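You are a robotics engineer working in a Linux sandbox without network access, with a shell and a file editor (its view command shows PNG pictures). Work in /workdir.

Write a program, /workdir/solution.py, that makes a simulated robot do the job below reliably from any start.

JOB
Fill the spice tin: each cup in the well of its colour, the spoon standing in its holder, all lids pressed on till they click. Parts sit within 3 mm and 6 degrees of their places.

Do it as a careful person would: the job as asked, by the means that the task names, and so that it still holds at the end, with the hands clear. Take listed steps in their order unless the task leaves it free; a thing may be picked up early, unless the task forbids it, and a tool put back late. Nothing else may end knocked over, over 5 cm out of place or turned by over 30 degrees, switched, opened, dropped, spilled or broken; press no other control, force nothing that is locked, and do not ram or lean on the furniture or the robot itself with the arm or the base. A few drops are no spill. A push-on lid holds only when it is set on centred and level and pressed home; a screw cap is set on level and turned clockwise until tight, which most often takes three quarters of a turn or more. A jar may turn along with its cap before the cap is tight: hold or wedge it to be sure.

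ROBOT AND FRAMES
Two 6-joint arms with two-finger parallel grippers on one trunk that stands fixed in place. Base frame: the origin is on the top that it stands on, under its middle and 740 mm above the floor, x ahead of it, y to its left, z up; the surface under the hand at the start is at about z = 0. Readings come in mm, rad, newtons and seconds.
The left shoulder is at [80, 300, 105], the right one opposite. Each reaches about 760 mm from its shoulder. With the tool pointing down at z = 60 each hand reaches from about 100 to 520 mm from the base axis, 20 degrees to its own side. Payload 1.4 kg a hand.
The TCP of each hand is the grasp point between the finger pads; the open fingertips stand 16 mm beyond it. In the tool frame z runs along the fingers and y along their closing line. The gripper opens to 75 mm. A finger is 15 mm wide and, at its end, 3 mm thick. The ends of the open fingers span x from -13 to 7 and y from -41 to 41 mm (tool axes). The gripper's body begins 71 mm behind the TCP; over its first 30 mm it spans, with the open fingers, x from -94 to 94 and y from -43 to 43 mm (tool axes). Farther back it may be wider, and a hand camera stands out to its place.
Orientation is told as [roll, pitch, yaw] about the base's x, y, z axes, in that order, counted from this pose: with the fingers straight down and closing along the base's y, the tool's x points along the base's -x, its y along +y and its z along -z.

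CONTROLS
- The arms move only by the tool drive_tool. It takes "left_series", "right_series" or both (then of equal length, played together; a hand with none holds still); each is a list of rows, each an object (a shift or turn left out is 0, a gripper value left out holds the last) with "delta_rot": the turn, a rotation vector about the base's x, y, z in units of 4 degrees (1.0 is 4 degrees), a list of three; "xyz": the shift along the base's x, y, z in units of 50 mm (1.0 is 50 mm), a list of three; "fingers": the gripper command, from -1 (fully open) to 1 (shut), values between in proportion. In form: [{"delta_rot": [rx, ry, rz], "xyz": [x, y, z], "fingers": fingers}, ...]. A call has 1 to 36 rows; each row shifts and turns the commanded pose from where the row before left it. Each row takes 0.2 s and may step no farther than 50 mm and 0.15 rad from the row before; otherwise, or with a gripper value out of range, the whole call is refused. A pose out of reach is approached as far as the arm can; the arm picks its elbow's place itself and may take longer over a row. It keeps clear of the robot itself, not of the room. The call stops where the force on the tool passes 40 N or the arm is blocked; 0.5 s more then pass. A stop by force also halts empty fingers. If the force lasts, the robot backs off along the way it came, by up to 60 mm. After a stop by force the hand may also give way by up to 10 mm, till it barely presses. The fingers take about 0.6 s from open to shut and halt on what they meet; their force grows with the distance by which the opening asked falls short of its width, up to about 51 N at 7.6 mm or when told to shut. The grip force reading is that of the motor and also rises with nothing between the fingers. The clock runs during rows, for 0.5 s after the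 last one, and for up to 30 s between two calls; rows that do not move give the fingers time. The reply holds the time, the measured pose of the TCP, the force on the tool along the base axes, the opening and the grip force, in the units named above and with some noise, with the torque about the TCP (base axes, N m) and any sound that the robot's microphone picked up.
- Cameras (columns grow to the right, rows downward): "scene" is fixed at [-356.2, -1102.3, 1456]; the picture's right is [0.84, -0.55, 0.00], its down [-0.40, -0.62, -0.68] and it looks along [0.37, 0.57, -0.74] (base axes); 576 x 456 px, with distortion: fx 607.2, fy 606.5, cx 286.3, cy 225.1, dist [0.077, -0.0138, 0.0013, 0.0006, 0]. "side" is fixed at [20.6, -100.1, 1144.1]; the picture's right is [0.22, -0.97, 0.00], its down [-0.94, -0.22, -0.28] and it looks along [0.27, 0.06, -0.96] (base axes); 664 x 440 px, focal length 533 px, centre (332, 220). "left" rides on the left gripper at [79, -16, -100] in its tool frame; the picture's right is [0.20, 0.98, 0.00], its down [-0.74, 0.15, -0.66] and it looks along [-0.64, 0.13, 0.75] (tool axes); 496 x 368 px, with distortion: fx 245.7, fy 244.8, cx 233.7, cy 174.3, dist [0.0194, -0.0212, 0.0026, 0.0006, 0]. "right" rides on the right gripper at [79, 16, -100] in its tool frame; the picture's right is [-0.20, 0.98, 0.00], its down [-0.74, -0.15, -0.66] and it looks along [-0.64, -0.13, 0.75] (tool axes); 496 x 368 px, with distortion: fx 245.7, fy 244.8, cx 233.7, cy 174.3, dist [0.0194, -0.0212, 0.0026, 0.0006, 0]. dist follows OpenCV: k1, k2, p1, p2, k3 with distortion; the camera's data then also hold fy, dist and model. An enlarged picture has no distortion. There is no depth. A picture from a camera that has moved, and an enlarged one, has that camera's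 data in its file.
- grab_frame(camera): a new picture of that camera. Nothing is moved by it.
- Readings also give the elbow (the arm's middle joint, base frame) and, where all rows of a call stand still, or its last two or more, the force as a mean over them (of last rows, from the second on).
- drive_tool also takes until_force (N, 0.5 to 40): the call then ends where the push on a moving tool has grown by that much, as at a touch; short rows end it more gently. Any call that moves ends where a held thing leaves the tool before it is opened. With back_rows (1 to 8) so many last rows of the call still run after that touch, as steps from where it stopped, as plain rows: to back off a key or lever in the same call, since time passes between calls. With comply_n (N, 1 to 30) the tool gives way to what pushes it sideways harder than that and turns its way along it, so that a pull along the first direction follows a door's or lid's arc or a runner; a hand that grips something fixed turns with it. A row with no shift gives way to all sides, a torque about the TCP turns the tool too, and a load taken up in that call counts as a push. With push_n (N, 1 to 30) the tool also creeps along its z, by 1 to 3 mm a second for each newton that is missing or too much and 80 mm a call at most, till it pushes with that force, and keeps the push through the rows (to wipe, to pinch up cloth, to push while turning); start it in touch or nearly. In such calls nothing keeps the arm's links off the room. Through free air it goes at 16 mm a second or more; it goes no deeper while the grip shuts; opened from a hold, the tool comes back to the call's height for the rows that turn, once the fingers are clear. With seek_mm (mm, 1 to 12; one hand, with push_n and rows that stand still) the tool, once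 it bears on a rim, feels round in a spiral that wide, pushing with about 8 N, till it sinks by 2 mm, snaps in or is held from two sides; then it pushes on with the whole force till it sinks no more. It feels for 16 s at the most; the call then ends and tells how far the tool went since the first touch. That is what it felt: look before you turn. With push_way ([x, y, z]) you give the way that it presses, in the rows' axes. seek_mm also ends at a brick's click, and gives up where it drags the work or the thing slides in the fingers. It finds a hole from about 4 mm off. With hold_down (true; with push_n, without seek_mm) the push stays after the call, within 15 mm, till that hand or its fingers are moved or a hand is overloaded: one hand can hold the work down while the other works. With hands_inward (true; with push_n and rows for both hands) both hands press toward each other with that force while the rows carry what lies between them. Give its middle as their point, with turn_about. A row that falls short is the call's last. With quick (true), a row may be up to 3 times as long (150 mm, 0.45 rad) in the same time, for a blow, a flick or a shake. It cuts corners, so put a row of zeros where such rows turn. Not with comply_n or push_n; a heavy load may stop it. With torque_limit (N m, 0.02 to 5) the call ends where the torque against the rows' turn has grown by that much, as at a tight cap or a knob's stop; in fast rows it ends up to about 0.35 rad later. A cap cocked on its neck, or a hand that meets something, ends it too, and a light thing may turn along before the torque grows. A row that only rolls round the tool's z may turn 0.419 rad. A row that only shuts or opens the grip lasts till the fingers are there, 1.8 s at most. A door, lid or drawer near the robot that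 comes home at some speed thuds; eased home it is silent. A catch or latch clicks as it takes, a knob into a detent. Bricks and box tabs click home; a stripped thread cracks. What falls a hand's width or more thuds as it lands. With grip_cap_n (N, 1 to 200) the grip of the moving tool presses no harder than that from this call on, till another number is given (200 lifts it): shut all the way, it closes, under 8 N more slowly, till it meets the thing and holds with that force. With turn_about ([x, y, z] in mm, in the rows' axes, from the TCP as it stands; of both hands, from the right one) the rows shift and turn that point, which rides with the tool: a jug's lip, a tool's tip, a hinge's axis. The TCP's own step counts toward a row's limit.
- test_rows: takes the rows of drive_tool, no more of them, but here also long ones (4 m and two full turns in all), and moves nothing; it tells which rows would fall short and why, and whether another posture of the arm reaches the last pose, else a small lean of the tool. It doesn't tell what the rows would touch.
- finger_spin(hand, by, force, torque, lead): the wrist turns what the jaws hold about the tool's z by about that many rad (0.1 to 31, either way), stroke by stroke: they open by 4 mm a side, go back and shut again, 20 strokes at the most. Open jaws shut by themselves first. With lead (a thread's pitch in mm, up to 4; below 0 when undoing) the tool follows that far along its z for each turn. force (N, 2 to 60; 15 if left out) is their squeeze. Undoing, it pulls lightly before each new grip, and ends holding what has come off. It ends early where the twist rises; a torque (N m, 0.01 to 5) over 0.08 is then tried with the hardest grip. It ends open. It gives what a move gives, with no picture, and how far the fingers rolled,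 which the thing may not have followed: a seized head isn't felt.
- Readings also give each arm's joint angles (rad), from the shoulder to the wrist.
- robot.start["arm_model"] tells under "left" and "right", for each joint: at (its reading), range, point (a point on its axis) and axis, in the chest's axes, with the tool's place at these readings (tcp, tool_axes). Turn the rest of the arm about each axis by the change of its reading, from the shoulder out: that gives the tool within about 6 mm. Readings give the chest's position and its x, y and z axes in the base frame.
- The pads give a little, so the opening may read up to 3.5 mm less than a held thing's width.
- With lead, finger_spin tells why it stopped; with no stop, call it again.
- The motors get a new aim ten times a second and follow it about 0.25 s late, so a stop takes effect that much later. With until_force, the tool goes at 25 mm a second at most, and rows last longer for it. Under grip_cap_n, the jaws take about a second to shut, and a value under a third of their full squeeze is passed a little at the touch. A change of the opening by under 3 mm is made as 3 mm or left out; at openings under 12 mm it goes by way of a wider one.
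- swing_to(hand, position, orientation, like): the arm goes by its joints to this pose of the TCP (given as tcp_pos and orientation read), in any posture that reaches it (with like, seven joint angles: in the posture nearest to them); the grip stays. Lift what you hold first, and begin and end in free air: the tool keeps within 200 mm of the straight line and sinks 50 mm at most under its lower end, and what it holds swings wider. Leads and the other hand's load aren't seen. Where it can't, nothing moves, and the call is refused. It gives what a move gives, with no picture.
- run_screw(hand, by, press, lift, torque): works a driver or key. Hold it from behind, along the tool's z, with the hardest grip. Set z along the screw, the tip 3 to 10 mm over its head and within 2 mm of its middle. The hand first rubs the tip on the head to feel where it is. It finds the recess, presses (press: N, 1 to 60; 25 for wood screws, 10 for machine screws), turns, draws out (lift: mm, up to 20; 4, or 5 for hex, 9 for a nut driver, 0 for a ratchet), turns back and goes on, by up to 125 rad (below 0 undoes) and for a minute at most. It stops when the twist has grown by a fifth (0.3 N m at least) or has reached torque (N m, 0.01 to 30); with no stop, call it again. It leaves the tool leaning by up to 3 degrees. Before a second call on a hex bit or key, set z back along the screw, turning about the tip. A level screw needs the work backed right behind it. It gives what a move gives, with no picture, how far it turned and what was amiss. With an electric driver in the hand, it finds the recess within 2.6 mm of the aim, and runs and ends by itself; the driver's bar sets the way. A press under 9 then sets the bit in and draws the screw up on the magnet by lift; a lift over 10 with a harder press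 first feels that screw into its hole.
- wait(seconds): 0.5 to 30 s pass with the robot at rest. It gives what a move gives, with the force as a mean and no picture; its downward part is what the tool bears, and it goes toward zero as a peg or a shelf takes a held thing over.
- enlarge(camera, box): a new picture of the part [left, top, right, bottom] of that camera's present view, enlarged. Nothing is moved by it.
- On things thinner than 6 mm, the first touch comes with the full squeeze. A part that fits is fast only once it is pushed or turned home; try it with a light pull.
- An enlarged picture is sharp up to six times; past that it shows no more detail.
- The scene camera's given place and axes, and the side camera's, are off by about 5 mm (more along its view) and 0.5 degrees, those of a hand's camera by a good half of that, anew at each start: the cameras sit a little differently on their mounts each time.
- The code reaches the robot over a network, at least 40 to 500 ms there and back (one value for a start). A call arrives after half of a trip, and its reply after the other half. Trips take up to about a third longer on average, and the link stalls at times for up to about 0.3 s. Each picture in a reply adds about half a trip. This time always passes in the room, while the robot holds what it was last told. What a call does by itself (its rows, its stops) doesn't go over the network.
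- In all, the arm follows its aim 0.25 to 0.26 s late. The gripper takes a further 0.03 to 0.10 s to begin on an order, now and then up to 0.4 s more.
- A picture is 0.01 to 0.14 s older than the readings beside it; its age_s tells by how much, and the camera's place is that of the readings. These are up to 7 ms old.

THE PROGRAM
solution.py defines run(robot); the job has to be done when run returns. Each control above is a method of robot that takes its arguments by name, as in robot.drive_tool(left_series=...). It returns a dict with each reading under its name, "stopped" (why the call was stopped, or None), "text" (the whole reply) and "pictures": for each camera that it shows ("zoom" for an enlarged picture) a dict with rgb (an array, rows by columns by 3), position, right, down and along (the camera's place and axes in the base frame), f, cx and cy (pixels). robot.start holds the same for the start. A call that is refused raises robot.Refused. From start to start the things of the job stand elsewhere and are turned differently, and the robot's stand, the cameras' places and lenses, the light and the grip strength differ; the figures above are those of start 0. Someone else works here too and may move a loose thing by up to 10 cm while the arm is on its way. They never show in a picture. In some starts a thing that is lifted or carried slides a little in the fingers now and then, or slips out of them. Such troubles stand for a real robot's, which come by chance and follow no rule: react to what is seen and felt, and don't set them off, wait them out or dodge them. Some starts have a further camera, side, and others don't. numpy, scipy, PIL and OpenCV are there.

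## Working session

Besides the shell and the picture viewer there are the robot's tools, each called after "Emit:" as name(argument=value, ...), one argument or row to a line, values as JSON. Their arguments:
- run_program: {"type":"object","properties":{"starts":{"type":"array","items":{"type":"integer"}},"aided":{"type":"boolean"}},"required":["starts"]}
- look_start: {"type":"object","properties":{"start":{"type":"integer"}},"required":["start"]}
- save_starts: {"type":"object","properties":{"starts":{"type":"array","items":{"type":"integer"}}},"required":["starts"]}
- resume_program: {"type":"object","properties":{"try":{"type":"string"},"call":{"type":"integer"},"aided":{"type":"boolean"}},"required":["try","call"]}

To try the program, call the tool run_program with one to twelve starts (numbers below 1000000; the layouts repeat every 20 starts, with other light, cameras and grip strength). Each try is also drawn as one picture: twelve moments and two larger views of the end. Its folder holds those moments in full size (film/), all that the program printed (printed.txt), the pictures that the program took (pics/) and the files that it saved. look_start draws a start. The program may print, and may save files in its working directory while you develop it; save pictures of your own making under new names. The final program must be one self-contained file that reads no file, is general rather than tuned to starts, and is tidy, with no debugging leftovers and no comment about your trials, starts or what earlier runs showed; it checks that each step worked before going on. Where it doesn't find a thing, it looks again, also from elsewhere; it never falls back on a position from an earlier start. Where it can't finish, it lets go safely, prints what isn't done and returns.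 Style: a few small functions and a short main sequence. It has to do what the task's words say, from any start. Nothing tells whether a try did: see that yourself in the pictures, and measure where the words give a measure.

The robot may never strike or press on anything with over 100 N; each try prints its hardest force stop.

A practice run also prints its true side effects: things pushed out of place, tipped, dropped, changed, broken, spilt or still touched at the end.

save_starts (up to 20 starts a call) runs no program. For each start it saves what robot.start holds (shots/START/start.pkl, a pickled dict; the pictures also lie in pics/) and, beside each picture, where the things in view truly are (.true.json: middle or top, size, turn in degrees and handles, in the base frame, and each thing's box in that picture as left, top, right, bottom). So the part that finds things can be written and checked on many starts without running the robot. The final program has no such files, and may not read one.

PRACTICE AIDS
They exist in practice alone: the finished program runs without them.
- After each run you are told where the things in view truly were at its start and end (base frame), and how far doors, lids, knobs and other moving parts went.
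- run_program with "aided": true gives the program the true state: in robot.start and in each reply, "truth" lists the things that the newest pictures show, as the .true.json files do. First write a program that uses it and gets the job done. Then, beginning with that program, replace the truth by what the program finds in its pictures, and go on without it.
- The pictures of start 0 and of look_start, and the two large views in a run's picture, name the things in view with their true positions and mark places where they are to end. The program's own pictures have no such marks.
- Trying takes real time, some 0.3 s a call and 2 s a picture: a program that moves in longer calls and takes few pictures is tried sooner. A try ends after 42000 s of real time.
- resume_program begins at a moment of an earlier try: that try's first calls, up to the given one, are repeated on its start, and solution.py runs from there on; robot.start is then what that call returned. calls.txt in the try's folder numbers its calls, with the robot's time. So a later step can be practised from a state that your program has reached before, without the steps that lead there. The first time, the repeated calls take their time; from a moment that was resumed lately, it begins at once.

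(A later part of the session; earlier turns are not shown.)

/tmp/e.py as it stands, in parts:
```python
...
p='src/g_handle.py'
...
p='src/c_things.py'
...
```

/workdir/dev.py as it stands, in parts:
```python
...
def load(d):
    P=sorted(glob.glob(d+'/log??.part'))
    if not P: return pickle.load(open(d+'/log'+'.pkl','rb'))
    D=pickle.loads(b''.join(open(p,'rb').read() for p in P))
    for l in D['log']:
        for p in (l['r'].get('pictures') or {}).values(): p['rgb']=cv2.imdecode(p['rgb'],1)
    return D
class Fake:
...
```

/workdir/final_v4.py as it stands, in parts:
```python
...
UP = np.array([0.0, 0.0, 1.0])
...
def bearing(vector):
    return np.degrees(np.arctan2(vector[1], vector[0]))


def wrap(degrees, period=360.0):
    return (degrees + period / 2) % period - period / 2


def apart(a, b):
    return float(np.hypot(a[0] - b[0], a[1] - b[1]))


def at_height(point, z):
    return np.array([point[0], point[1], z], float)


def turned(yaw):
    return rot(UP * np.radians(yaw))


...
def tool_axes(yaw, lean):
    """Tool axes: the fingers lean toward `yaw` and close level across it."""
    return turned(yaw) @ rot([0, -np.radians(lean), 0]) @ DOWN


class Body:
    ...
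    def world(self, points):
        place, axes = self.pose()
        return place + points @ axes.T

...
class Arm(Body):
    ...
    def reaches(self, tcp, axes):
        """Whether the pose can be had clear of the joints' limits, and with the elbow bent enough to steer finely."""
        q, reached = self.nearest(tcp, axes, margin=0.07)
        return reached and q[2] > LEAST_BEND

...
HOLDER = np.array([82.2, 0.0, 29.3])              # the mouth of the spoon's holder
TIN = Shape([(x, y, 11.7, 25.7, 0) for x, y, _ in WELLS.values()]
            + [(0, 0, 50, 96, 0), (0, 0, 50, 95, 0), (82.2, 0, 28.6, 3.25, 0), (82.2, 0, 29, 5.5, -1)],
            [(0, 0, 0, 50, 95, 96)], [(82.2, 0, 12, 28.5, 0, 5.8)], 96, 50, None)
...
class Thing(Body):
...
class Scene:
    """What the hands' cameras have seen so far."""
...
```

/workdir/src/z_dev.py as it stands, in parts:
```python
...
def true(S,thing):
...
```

View /workdir/pics/m.jpg

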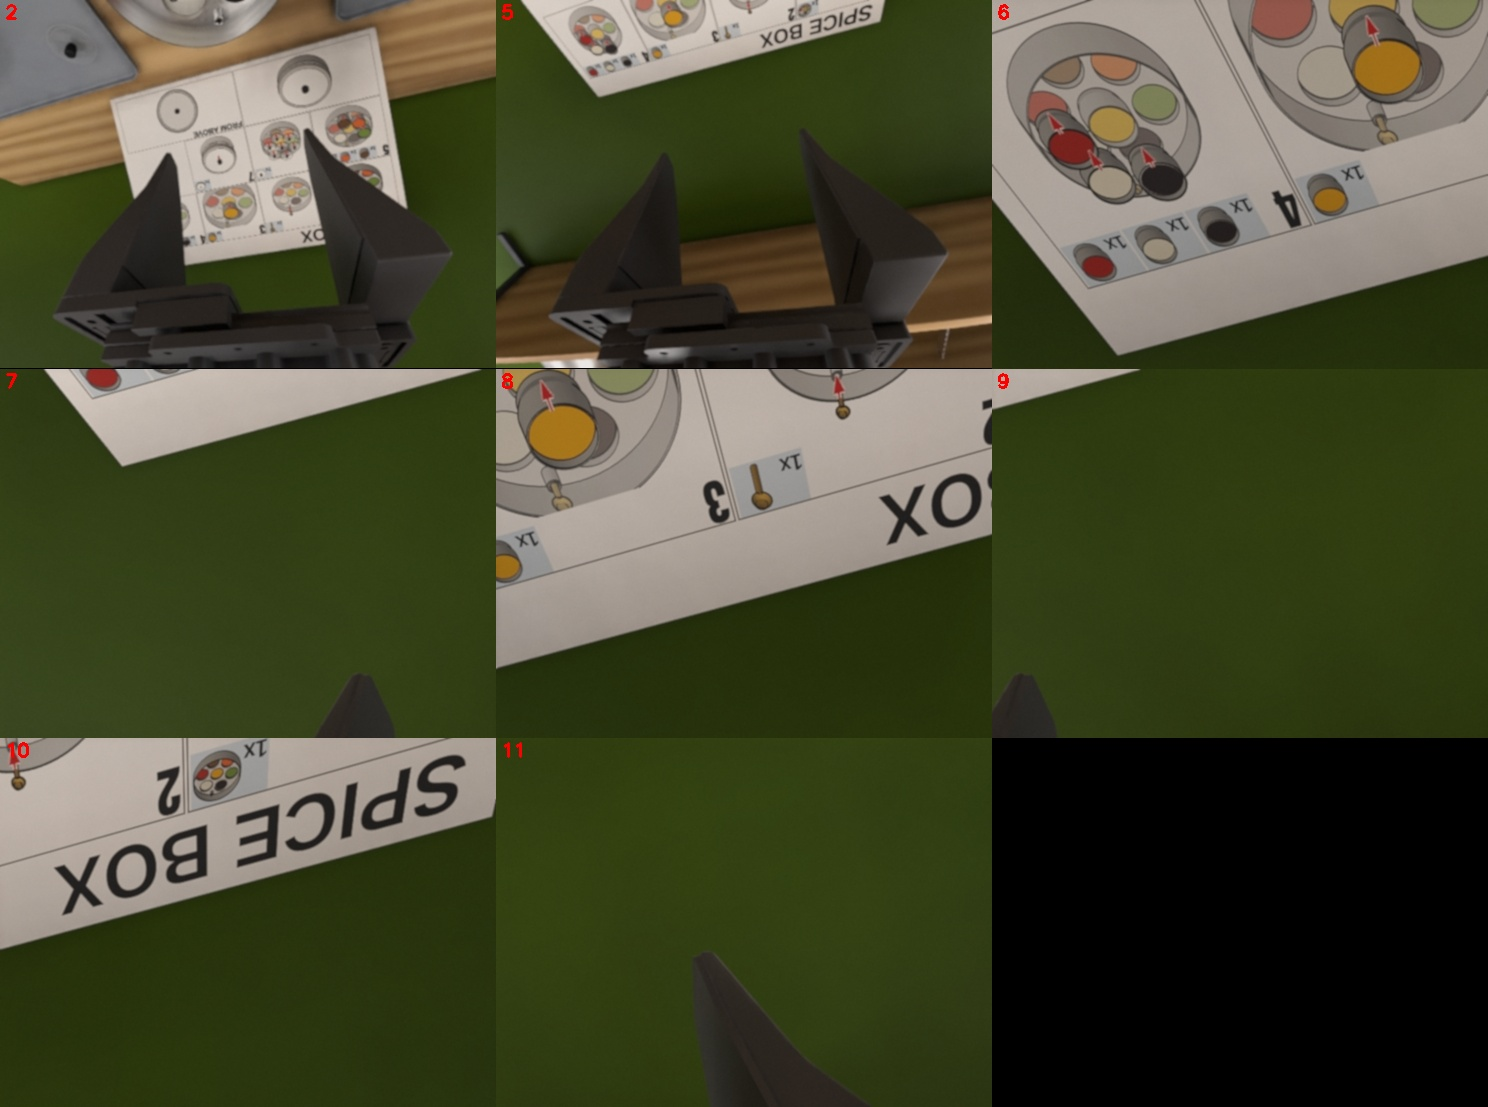

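```bash
cd /workdir; cat > t44.py <<'E'
from show import *
import re
for run in sorted(sum((glob.glob('runs/%s*'%r) for r in sys.argv[1:]),[])):
    L=load(run)['log'];row=[];last=None
    for l in open(run+'/notes.txt'):
        m=re.match(r'\[(\d+)\] DONE (.*)',l)
        if not m or 'survey' in l: continue
        for e in L[int(m[1])-1::-1]:
            T=e['r'].get('truth') or [];s=[t for t in T if 'spoon' in t['name']];t=[t for t in T if t['name']=='round spice tin']
            if s and t:
                row.append('%d'%wrap(s[0]['yaw']-t[0]['yaw']));break
    print(run[5:],' '.join(row));del L
E
python t44.py 044 041
cat > t45.py <<'E'
from show import *
import io,contextlib
for n in range(20):
    st=pickle.load(open(f'shots/{n}/start.pkl','rb'));S=Scene(Fake(st));R=S.right
    T=[t for f in glob.glob(f'shots/{n}/pics/*.true.json') for t in json.load(open(f))['things'] if t['name']=='round spice tin'][0]
    tin=Thing('tin',TIN,at_height(T['centre'],0),turned(T['yaw']+90));p=tin.world(at_height(HOLDER,55));row=[]
    for yaw in (-90,-60,-38,60,90,110,130):
        ok=[l for l in range(0,60,5) if all(R.reaches(p+UP*h-tool_axes(yaw+T['yaw']+90,l)@[-2,0,7],tool_axes(yaw+T['yaw']+90,l)) for h in(0,35))]
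        row.append('%d:%s'%(yaw,'%d-%d'%(ok[0],ok[-1]) if ok else '--'))
    print(n,p[:2].round(),int(apart(p,R.chain.base)),int(bearing(p-R.chain.base)),' '.join('%-10s'%r for r in row))
E
python t45.py
```

```text
041_start131 64 64 63 60 60 60 60 60 60 60 60 60 60 60 60 60 60
041_start132 64 64 44 44 44 44 44 44 44 44 44 44 44 44 44 48 48
041_start133 57 57 55 53 53 53 53 53 53 53 53 53 53 53 53 52 52
041_start134 64 64 64 61 61 61 61 61 61 61 61 61 61 61 61 68 68
041_start135 55 55 48 52 52 52 52 52 52 52 52 52 52 52 52 59 59
041_start136 59 59 59 56 56 56 56 56 56 56 55 56 56 55 55 54 54
041_start137 77 77 54 52 53 53 53 53 53 52 53 52 52 52 53 54 54
041_start138 59 59 29 23 23 23 23 23 23 23 23 23 23 23 23 23 23
041_start139 45 45 41 44 44 44 44 44 44 44 44 44 44 44 44 44 44
041_start145 51 51 51 53 53 53 53 53 53 53 53 53 53 53 53 56 56
044_start151 65 65 55 53 53 53 53 53 53 53 53 53 53 53 53 58 58
044_start153 56 56 44 50 50 50 50 50 50 50 50 50 50 50 50 50 50
044_start154 63 63 63 59 59 59 59 59 59 59 59 59 58 59 59 59 59
044_start156 59 59 59 52 52 52 52 52 52 52 52 52 52 52 52 52 52
044_start208 53 53 52 52 52 52 52 52 52 52 52 52 52 52 52 53 53
044_start222 45 45 45 46 46 46 46 46 46 46 46 47 47 47 47 51 51
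044_start229 -87 -87 -86 -82 -82 -82 -82 -82 -82 -82 -82 -82 -82 -82 -82 -84 -84
044_start248 53 53 51 53 53 53 53 53 53 53 53 53 53 53 53 53 53
0 [459. -77.] 456 29 -90:0-0    -60:--     -38:10-55  60:10-55   90:15-55   110:--     130:--    
1 [ 427. -198.] 380 15 -90:0-20   -60:0-55   -38:0-55   60:0-55    90:0-55    110:0-30   130:0-5   
2 [474. -92.] 463 26 -90:--     -60:20-55  -38:15-55  60:10-55   90:20-55   110:--     130:--    
3 [ 470. -108.] 452 25 -90:0-0    -60:--     -38:10-55  60:10-55   90:10-55   110:--     130:--    
4 [ 443. -271.] 384 4 -90:0-30   -60:0-55   -38:0-55   60:0-55    90:0-45    110:0-15   130:--    
5 [ 460. -207.] 411 13 -90:0-10   -60:0-55   -38:0-55   60:0-55    90:0-55    110:0-20   130:0-10  
6 [ 466. -297.] 406 0 -90:0-35   -60:0-55   -38:0-55   60:0-55    90:0-30    110:0-10   130:--    
7 [ 414. -100.] 406 29 -90:--     -60:0-35   -38:0-55   60:0-55    90:0-55    110:0-55   130:0-15  
8 [488. -80.] 481 27 -90:--     -60:--     -38:20-55  60:15-55   90:20-55   110:--     130:--    
9 [ 486. -245.] 429 7 -90:0-10   -60:5-55   -38:5-55   60:5-55    90:0-40    110:0-5    130:--    
10 [ 394. -299.] 334 0 -90:0-50   -60:0-55   -38:0-55   60:0-55    90:0-40    110:0-10   130:--    
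11 [ 481. -126.] 455 22 -90:--     -60:--     -38:15-55  60:10-55   90:10-55   110:20-55  130:--    
12 [ 457. -160.] 420 19 -90:0-5    -60:0-40   -38:0-55   60:5-55    90:0-55    110:0-45   130:0-10  
13 [ 440. -185.] 396 16 -90:0-25   -60:0-55   -38:0-55   60:0-55    90:0-50    110:0-15   130:--    
14 [ 467. -100.] 453 26 -90:0-0    -60:--     -38:10-55  60:10-55   90:10-55   110:--     130:--    
15 [465. -96.] 453 26 -90:0-0    -60:--     -38:10-55  60:10-55   90:10-55   110:--     130:0-0   
16 [484. -98.] 469 25 -90:--     -60:--     -38:15-55  60:15-55   90:15-55   110:--     130:--    
17 [ 489. -197.] 441 13 -90:0-0    -60:5-55   -38:10-55  60:10-55   90:5-55    110:0-5    130:0-0   
18 [ 464. -116.] 444 24 -90:0-0    -60:--     -38:10-55  60:10-55   90:10-55   110:10-35  130:0-0   
19 [392. -98.] 388 31 -90:0-5    -60:0-45   -38:0-55   60:0-55    90:0-55    110:0-50   130:0-20  
```

```bash
cd /workdir && cmp solution.py final_v4.py && echo same && wc -l src/*.py
```

```text
same
   98 src/a_base.py
  223 src/b_arm.py
  120 src/c_things.py
  139 src/d_sight.py
  147 src/e_spot.py
  177 src/f_scene.py
  280 src/g_handle.py
  259 src/h_job.py
   61 src/m_main.py
   61 src/z_dev.py
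 1565 total
```

```bash
cd /workdir && cat src/h_job.py src/m_main.py
```

```text
# ---------------------------------------------------------------- finding things

SWEEP = [(250, -270, -70), (290, -130, -70), (310, 40, -70), (330, -40, 70), (310, 150, 70), (260, 320, 70)]


def lookouts(arm, shift=(0, 0)):
    """Poses from which the arm's camera overlooks its side of the table."""
    places = [(np.array([x + shift[0], arm.chain.base[1] + y + shift[1], 135]), yaw) for x, y, yaw in SWEEP]
    return [(place, tool_axes(yaw, 8)) for place, yaw in places
            if place[1] < 480 and arm.reaches(place, tool_axes(yaw, 8))]


def survey(scene):
    """Sweep each camera over the table: once to see how it sits on its hand, and back to see what is where."""
    for arm in (scene.right, scene.left):
        make_way(scene, arm)
        stations, views = lookouts(arm), []
        for place, axes in stations[1:]:
            arm.swing(place, axes)
            views.append(scene.frame(arm))
        balance(arm, views)
        calibrate(arm, views)
        for place, axes in stations[::-1]:
            arm.swing(place, axes)
            scene.look(arm)
            scene.spots |= {spot for spot in Plan(scene.frame(arm), 0).bare_table() if 170 < spot[0] < 450}
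        note("mount", arm.mount, np.degrees(rotvec(arm.skew)), arm.shift)
    on_tray = [thing.place for thing in scene.loose() if thing.place[1] > find(scene, "tin").place[1] + 100]
    scene.spots |= {tuple(((a + b) / 2).round()) for a, b in itertools.combinations_with_replacement(on_tray, 2)}
    note("survey", len(scene.things), [thing.name for thing in scene.things if thing.proof < 1])


def search(scene, name):
    """Look from place after place, beginning near where such a thing was last seen."""
    stations = [(arm, *pose) for arm in (scene.right, scene.left) if not arm.held
                for shift in ((0, 0), (-70, 65), (30, -60)) for pose in lookouts(arm, shift)]
    last = scene.last_seen.get(name, scene.right.place)
    for arm, place, axes in sorted(stations, key=lambda station: apart(station[1], last)):
        if arm.reaches(place, axes):
            make_way(scene, arm)
            arm.swing(place, axes, opening=FULL_OPEN)
            scene.look(arm)
            note("search", name, place)
            if scene.known(name):
                return
    raise Trouble(f"the {name} is not to be found")


def find(scene, name):
    """A loose thing of that name, well seen and near the right arm. If none is known, the cameras search for one."""
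    if not scene.known(name):
        search(scene, name)
    return max(scene.known(name), key=lambda each: (min(each.proof, 1.2), -apart(each.place, scene.right.chain.base)))


def relay(scene, thing, goal, leans):
    """If it helps, move the thing to a free spot from which the right hand can take it to its goal."""
    def awkward(spot):
        right, left = apart(spot, scene.right.chain.base), apart(spot, scene.left.chain.base)
        return max(right, left - 60) + 2 * max(240 - right, 0) - 3 * min(room_at(scene, thing, spot), 30)

    for spot in sorted(free_spots(scene, thing), key=awkward)[:5]:
        for arm in (scene.left, scene.right) if plan_grasp(scene, scene.right, thing, spot, goal, leans) else ():
            grasp = plan_grasp(scene, arm, thing, thing.place, spot, ANY_LEAN)
            if grasp:
                note("relay", thing.name, thing.place, spot, grasp.lean, arm.side)
                pick(scene, thing, grasp)
                set_down(scene, arm, spot, arm.grasp.leave)
                return True
    return False


def astray(scene, name):
    """The thing of that name that an earlier try has left in the tin, if there is one."""
    return next((thing for thing in scene.packed(name) if not thing.seated), None)


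def fetch(scene, name, goal):
    """Pick a thing up with the right hand, in such a way that it can be set down at `goal`."""
    thing = astray(scene, name) or find(scene, name)
    for leans in LEANS:
        grasp = plan_grasp(scene, scene.right, thing, thing.pose()[0], goal, leans)
        if grasp is None and thing.parent is None and relay(scene, thing, goal, leans):
            grasp = plan_grasp(scene, scene.right, thing, thing.place, goal, ANY_LEAN)
        if grasp:
            note("fetch", name, thing.pose()[0], grasp.lean)
            pick(scene, thing, grasp)
            return thing
    thing.proof = 0            # it may be no such thing at all
    raise Trouble(f"there is no way to move the {name}")


# ---------------------------------------------------------------- the steps

def sits_right(thing, seat):
    """Whether a thing that has just been seen is upright at its seat, a place in its parent's frame."""
    off, tilt = thing.place - seat, np.degrees(np.hypot(*thing.axes[:2, 2]))
    note("seated", thing.name, off, tilt, true(None, thing))
    if np.hypot(*off[:2]) < 3.5 and off[2] < 3.5 and tilt < 6:
        thing.place, thing.axes, thing.seated = at_height(thing.place, seat[2]), turned(yaw_of(thing.axes)), True
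    return thing.seated


def check_seat(scene, arm, thing, seat):
    rise_clear(scene, arm)
    as_left = poses([thing])
    if thing not in scene.look(arm, thing) or not sits_right(thing, seat):
        put(as_left)                # the next look is not to start from what may be a wrong fit
        raise Trouble(f"the {thing.name} does not sit right")


def review(scene, name, base, seat):
    """Look from elsewhere at a thing that an earlier try has left in the tin, and return it."""
    thing = astray(scene, name)
    if thing:
        thing.attach(base)
        thing.place, thing.axes = at_height(thing.place, min(thing.place[2], seat[2] + 3)), turned(yaw_of(thing.axes))
        make_way(scene, scene.right)
        overlook(scene, scene.right, thing, thing.pose()[0], 50)
    return thing


def sits_after_all(scene, name, seat):
    thing = review(scene, name, find(scene, "tin"), seat)
    return thing is not None and sits_right(thing, seat)


def overlook(scene, arm, thing, point, least, yaws=None):
    """Look at a thing from at least so far before and above a point of it, toward the first of `yaws` that will do."""
    yaws = bearing(point - arm.chain.base) + np.array([0, 25, -25, 50, -50]) if yaws is None else yaws
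    for yaw, distance in itertools.product(yaws, range(least, 340, 10)):
        tcp = at_height(point - distance * heading(yaw), np.clip(distance + 10, 145, 190))
        if arm.reaches(tcp, tool_axes(yaw, 33)):
            arm.swing(tcp, tool_axes(yaw, 33))
            return expect(scene, arm, thing)
    raise Trouble(f"the {arm.side} hand cannot get a view of the {thing.name}")


def line_up(scene, arm, view):
    """Correct the hand's place by where its camera shows the holder and the rim just behind it."""
    points, ways = open_edges(view, scene.tin, scene.things)
    distance = np.linalg.norm(points - scene.tin.world(HOLDER), axis=1)
    if (distance < 7).sum() > 10:           # else the tin's wall hides the holder
        arm.adjust(-seek(view, points[distance < 32], ways[distance < 32], 14))


def tip_shows_wrongly(spoon, tin, brass):
    """Whether there is brass where the holder ought to hide the spoon's tip."""
    tip, mouth = spoon.world(UP), tin.world(HOLDER)
    inside = apart(tip, mouth) < 4 and tip[2] < mouth[2] - 5.5
    return inside and sample(brass.lab, brass.pixels(tip)[None, None]).max() > 60


def watch(scene, arm, helper):
    """See the held spoon's handle and the holder from two sides, since one camera cannot tell depth finely enough."""
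    spoon, tin, views = arm.held, scene.tin, [scene.frame(arm), scene.frame(helper)]
    points = np.vstack([spoon.corners(4), tin.world(HOLDER + 12 * heading(np.arange(0, 360, 30)) - 10 * UP)])
    near, far = ((scene.close_up(view, points) + [view])[0] for view in views)
    brass = brass_only(near), brass_only(far)
    support = fit([views[1], far], [tin], {tin: ([0, 0, 1], [1, 1, 0])}, scene.things)
    pinch, handle = spoon.parent, Thing("handle", HANDLE, np.zeros(3), parent=spoon)
    for _ in range(2):
        line_up(scene, arm, near)
        was, sight = pinch.place, unit(pinch.place - near.place)
        support.update(fit(brass, [handle], {pinch: ([3, 3, 3], [10, 0.7, 10])}, [tin],
                           blurs=(8, 6, 5, 4, 3, 3, 2, 2, 1, 1, 0.5)))
        deeper = sight * (sight @ (pinch.place - was))        # an error of the arm rather than of the grip
        pinch.place = pinch.place - deeper
        arm.adjust(arm.axes @ deeper)
    note("watch", np.array(list(support.values())) * 100, arm.shift, [bool(tip_shows_wrongly(spoon, tin, view)) for view in brass])
    if min(support.values()) < 0.5 or not holds(arm, spoon):
        raise Trouble("the spoon is not seen at its holder")
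    if any(tip_shows_wrongly(spoon, tin, view) for view in brass):
        raise Trouble("the spoon's tip is not where it seemed to be")


def plan_spoon(scene, spoon, goal):
    """No hand can take the spoon over from the other, so one has to lean far enough to reach both ends."""
    for lean, (arm, yaw) in itertools.product(range(15, 70, 5), ((scene.left, -90), (scene.right, 90))):
        grasp = plan_grasp(scene, arm, spoon, spoon.pose()[0], goal, (lean,), yaw + yaw_of(spoon.pose()[1]))
        if grasp:
            return grasp
    raise Trouble("there is no way to move the spoon")


def fetch_spoon(scene):
    """Pick the spoon up, unless a hand holds it already; return the arm that has it."""
    for arm in (scene.left, scene.right):
        if arm.held:
            return arm
    spoon = astray(scene, "spoon") or find(scene, "spoon")
    grasp = plan_spoon(scene, spoon, find(scene, "tin").world(HOLDER - 10 * UP))
    make_way(scene, grasp.arm)
    overlook(scene, grasp.arm, spoon, spoon.pose()[0], 50)
    pick(scene, spoon, grasp)
    return grasp.arm


def stand_spoon(scene):
    """One hand sets the handle into the mouth of the holder and lets it slide home; the other one watches."""
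    seat = at_height(HOLDER, 12)
    if sits_after_all(scene, "spoon", seat):
        return
    arm = fetch_spoon(scene)
    spoon, grasp, helper, tin = arm.held, arm.grasp, scene.other(arm), find(scene, "tin")
    make_way(scene, arm)
    overlook(scene, arm, tin, tin.world(HOLDER), 170)
    mouth = tin.world(HOLDER)
    carry(arm, mouth, grasp.leave)
    across = np.arange(72, 135, 12) if helper is scene.right else -np.arange(66, 105, 12)
    overlook(scene, helper, tin, mouth, 170, yaw_of(grasp.leave) + across)
    arm.adjust(tin.world(HOLDER) - mouth)           # both hands now count from the same mouth
    scene.last_look.pop(arm)
    arm.land(*holding_pose(arm, at_height(tin.world(HOLDER), 58), grasp.leave), spoon.grip.carry - 58)
    watch(scene, arm, helper)
    insert(arm, tin, HOLDER - 6 * UP, 5, 0.9, lambda: watch(scene, arm, helper))
    let_go(arm, tin, 15)
    spoon.place = seat
    rise_clear(scene, arm)
    check_seat(scene, helper, spoon, seat)
    park(scene, helper)


def seat_cup(scene, name):
    arm, tin, seat = scene.right, find(scene, "tin"), WELLS[name] + UP * 4
    if sits_after_all(scene, name, seat):
        return
    cup = fetch(scene, name, tin.world(seat))
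    carry_over(scene, arm, tin.world(seat))
    insert(arm, tin, seat, 7.7, 1.3, lambda: check_hold(scene, arm, tin))
    let_go(arm, tin, 61)
    check_seat(scene, arm, cup, seat)


def press_on(scene, name, base, seat, depth):
    """Set a lid on, let go of its knob, and press beside the knob till it clicks."""
    arm, tin, lid = scene.right, find(scene, "tin"), astray(scene, name)
    if not (lid and arm.clicked):
        review(scene, name, base, seat)
        lid = fetch(scene, name, base.world(seat))
        carry_over(scene, arm, base.world(seat))
        insert(arm, base, seat + UP, depth, 1.0, lambda: check_hold(scene, arm, tin))
        let_go(arm, base, lid.grip.width + 6)
        arm.lift(-6)
        arm.press((10, 16, 22, 28, 33))
        rise_clear(scene, arm)
    if not arm.clicked:
        raise Trouble(f"the {name} did not click")
    lid.parent, lid.place, lid.axes, lid.seated = base, seat, np.eye(3), True


def close_cup(scene, name):
    press_on(scene, "lid", scene.packed(name)[0], UP * 37, 5)


def close_tin(scene):
    press_on(scene, "big lid", scene.tin, UP * 41, 8)


# ---------------------------------------------------------------- the job

def recover(scene, arm, keep_spoon):
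    """After a trouble: note what has slipped out, raise the hand, and stand down what it still holds."""
    thing = arm.held
    if thing and (arm.clicked or not holds(arm, thing)):
        over_tin = scene.tin and apart(thing.pose()[0], scene.tin.place) < TIN.radius
        let_go(arm, scene.tin if over_tin else None, thing.grip.width + 5)
        if not over_tin:
            scene.forget(thing)
    rise_clear(scene, arm)
    if arm.held:
        arm.lift(max(headroom(thing), 0))
        if not (keep_spoon and thing.name == "spoon"):
            put_away(scene, arm)
    elif thing:
        scene.look(arm)


def attempt(label, action, *arguments):
    """Tell whether the action came off."""
    try:
        action(*arguments)
        return True
    except Trouble as trouble:
        report(f"Trouble with {label}: {trouble}")
        return False


def persist(scene, label, step, *arguments):
    """Do a step, trying again after troubles; tell whether it got done."""
    for tries_left in range(5, -1, -1):
        if attempt(label, step, scene, *arguments):
            note("DONE", label)
            return True
        for arm in (scene.left, scene.right):
            if not any(attempt("recovering", recover, scene, arm, tries_left > 0) for _ in range(3)):
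                return False
    return False


def park_both(scene):
    park(scene, scene.left)
    park(scene, scene.right)


def job_steps():
    return ([("the survey", survey), ("the spoon", stand_spoon)]
            + [(f"the {name} cup", seat_cup, name) for name in WELLS]
            + [(f"the lid of the {name} cup", close_cup, name) for name in WELLS]
            + [("the big lid", close_tin)])


def run(robot):
    scene, steps = Scene(robot), job_steps()
    while steps and persist(scene, *steps[0]):
        steps.pop(0)
    persist(scene, "parking", park_both)
    print("Not done: " + ", ".join(step[0] for step in steps) if steps else "The tin is filled and closed.")
```

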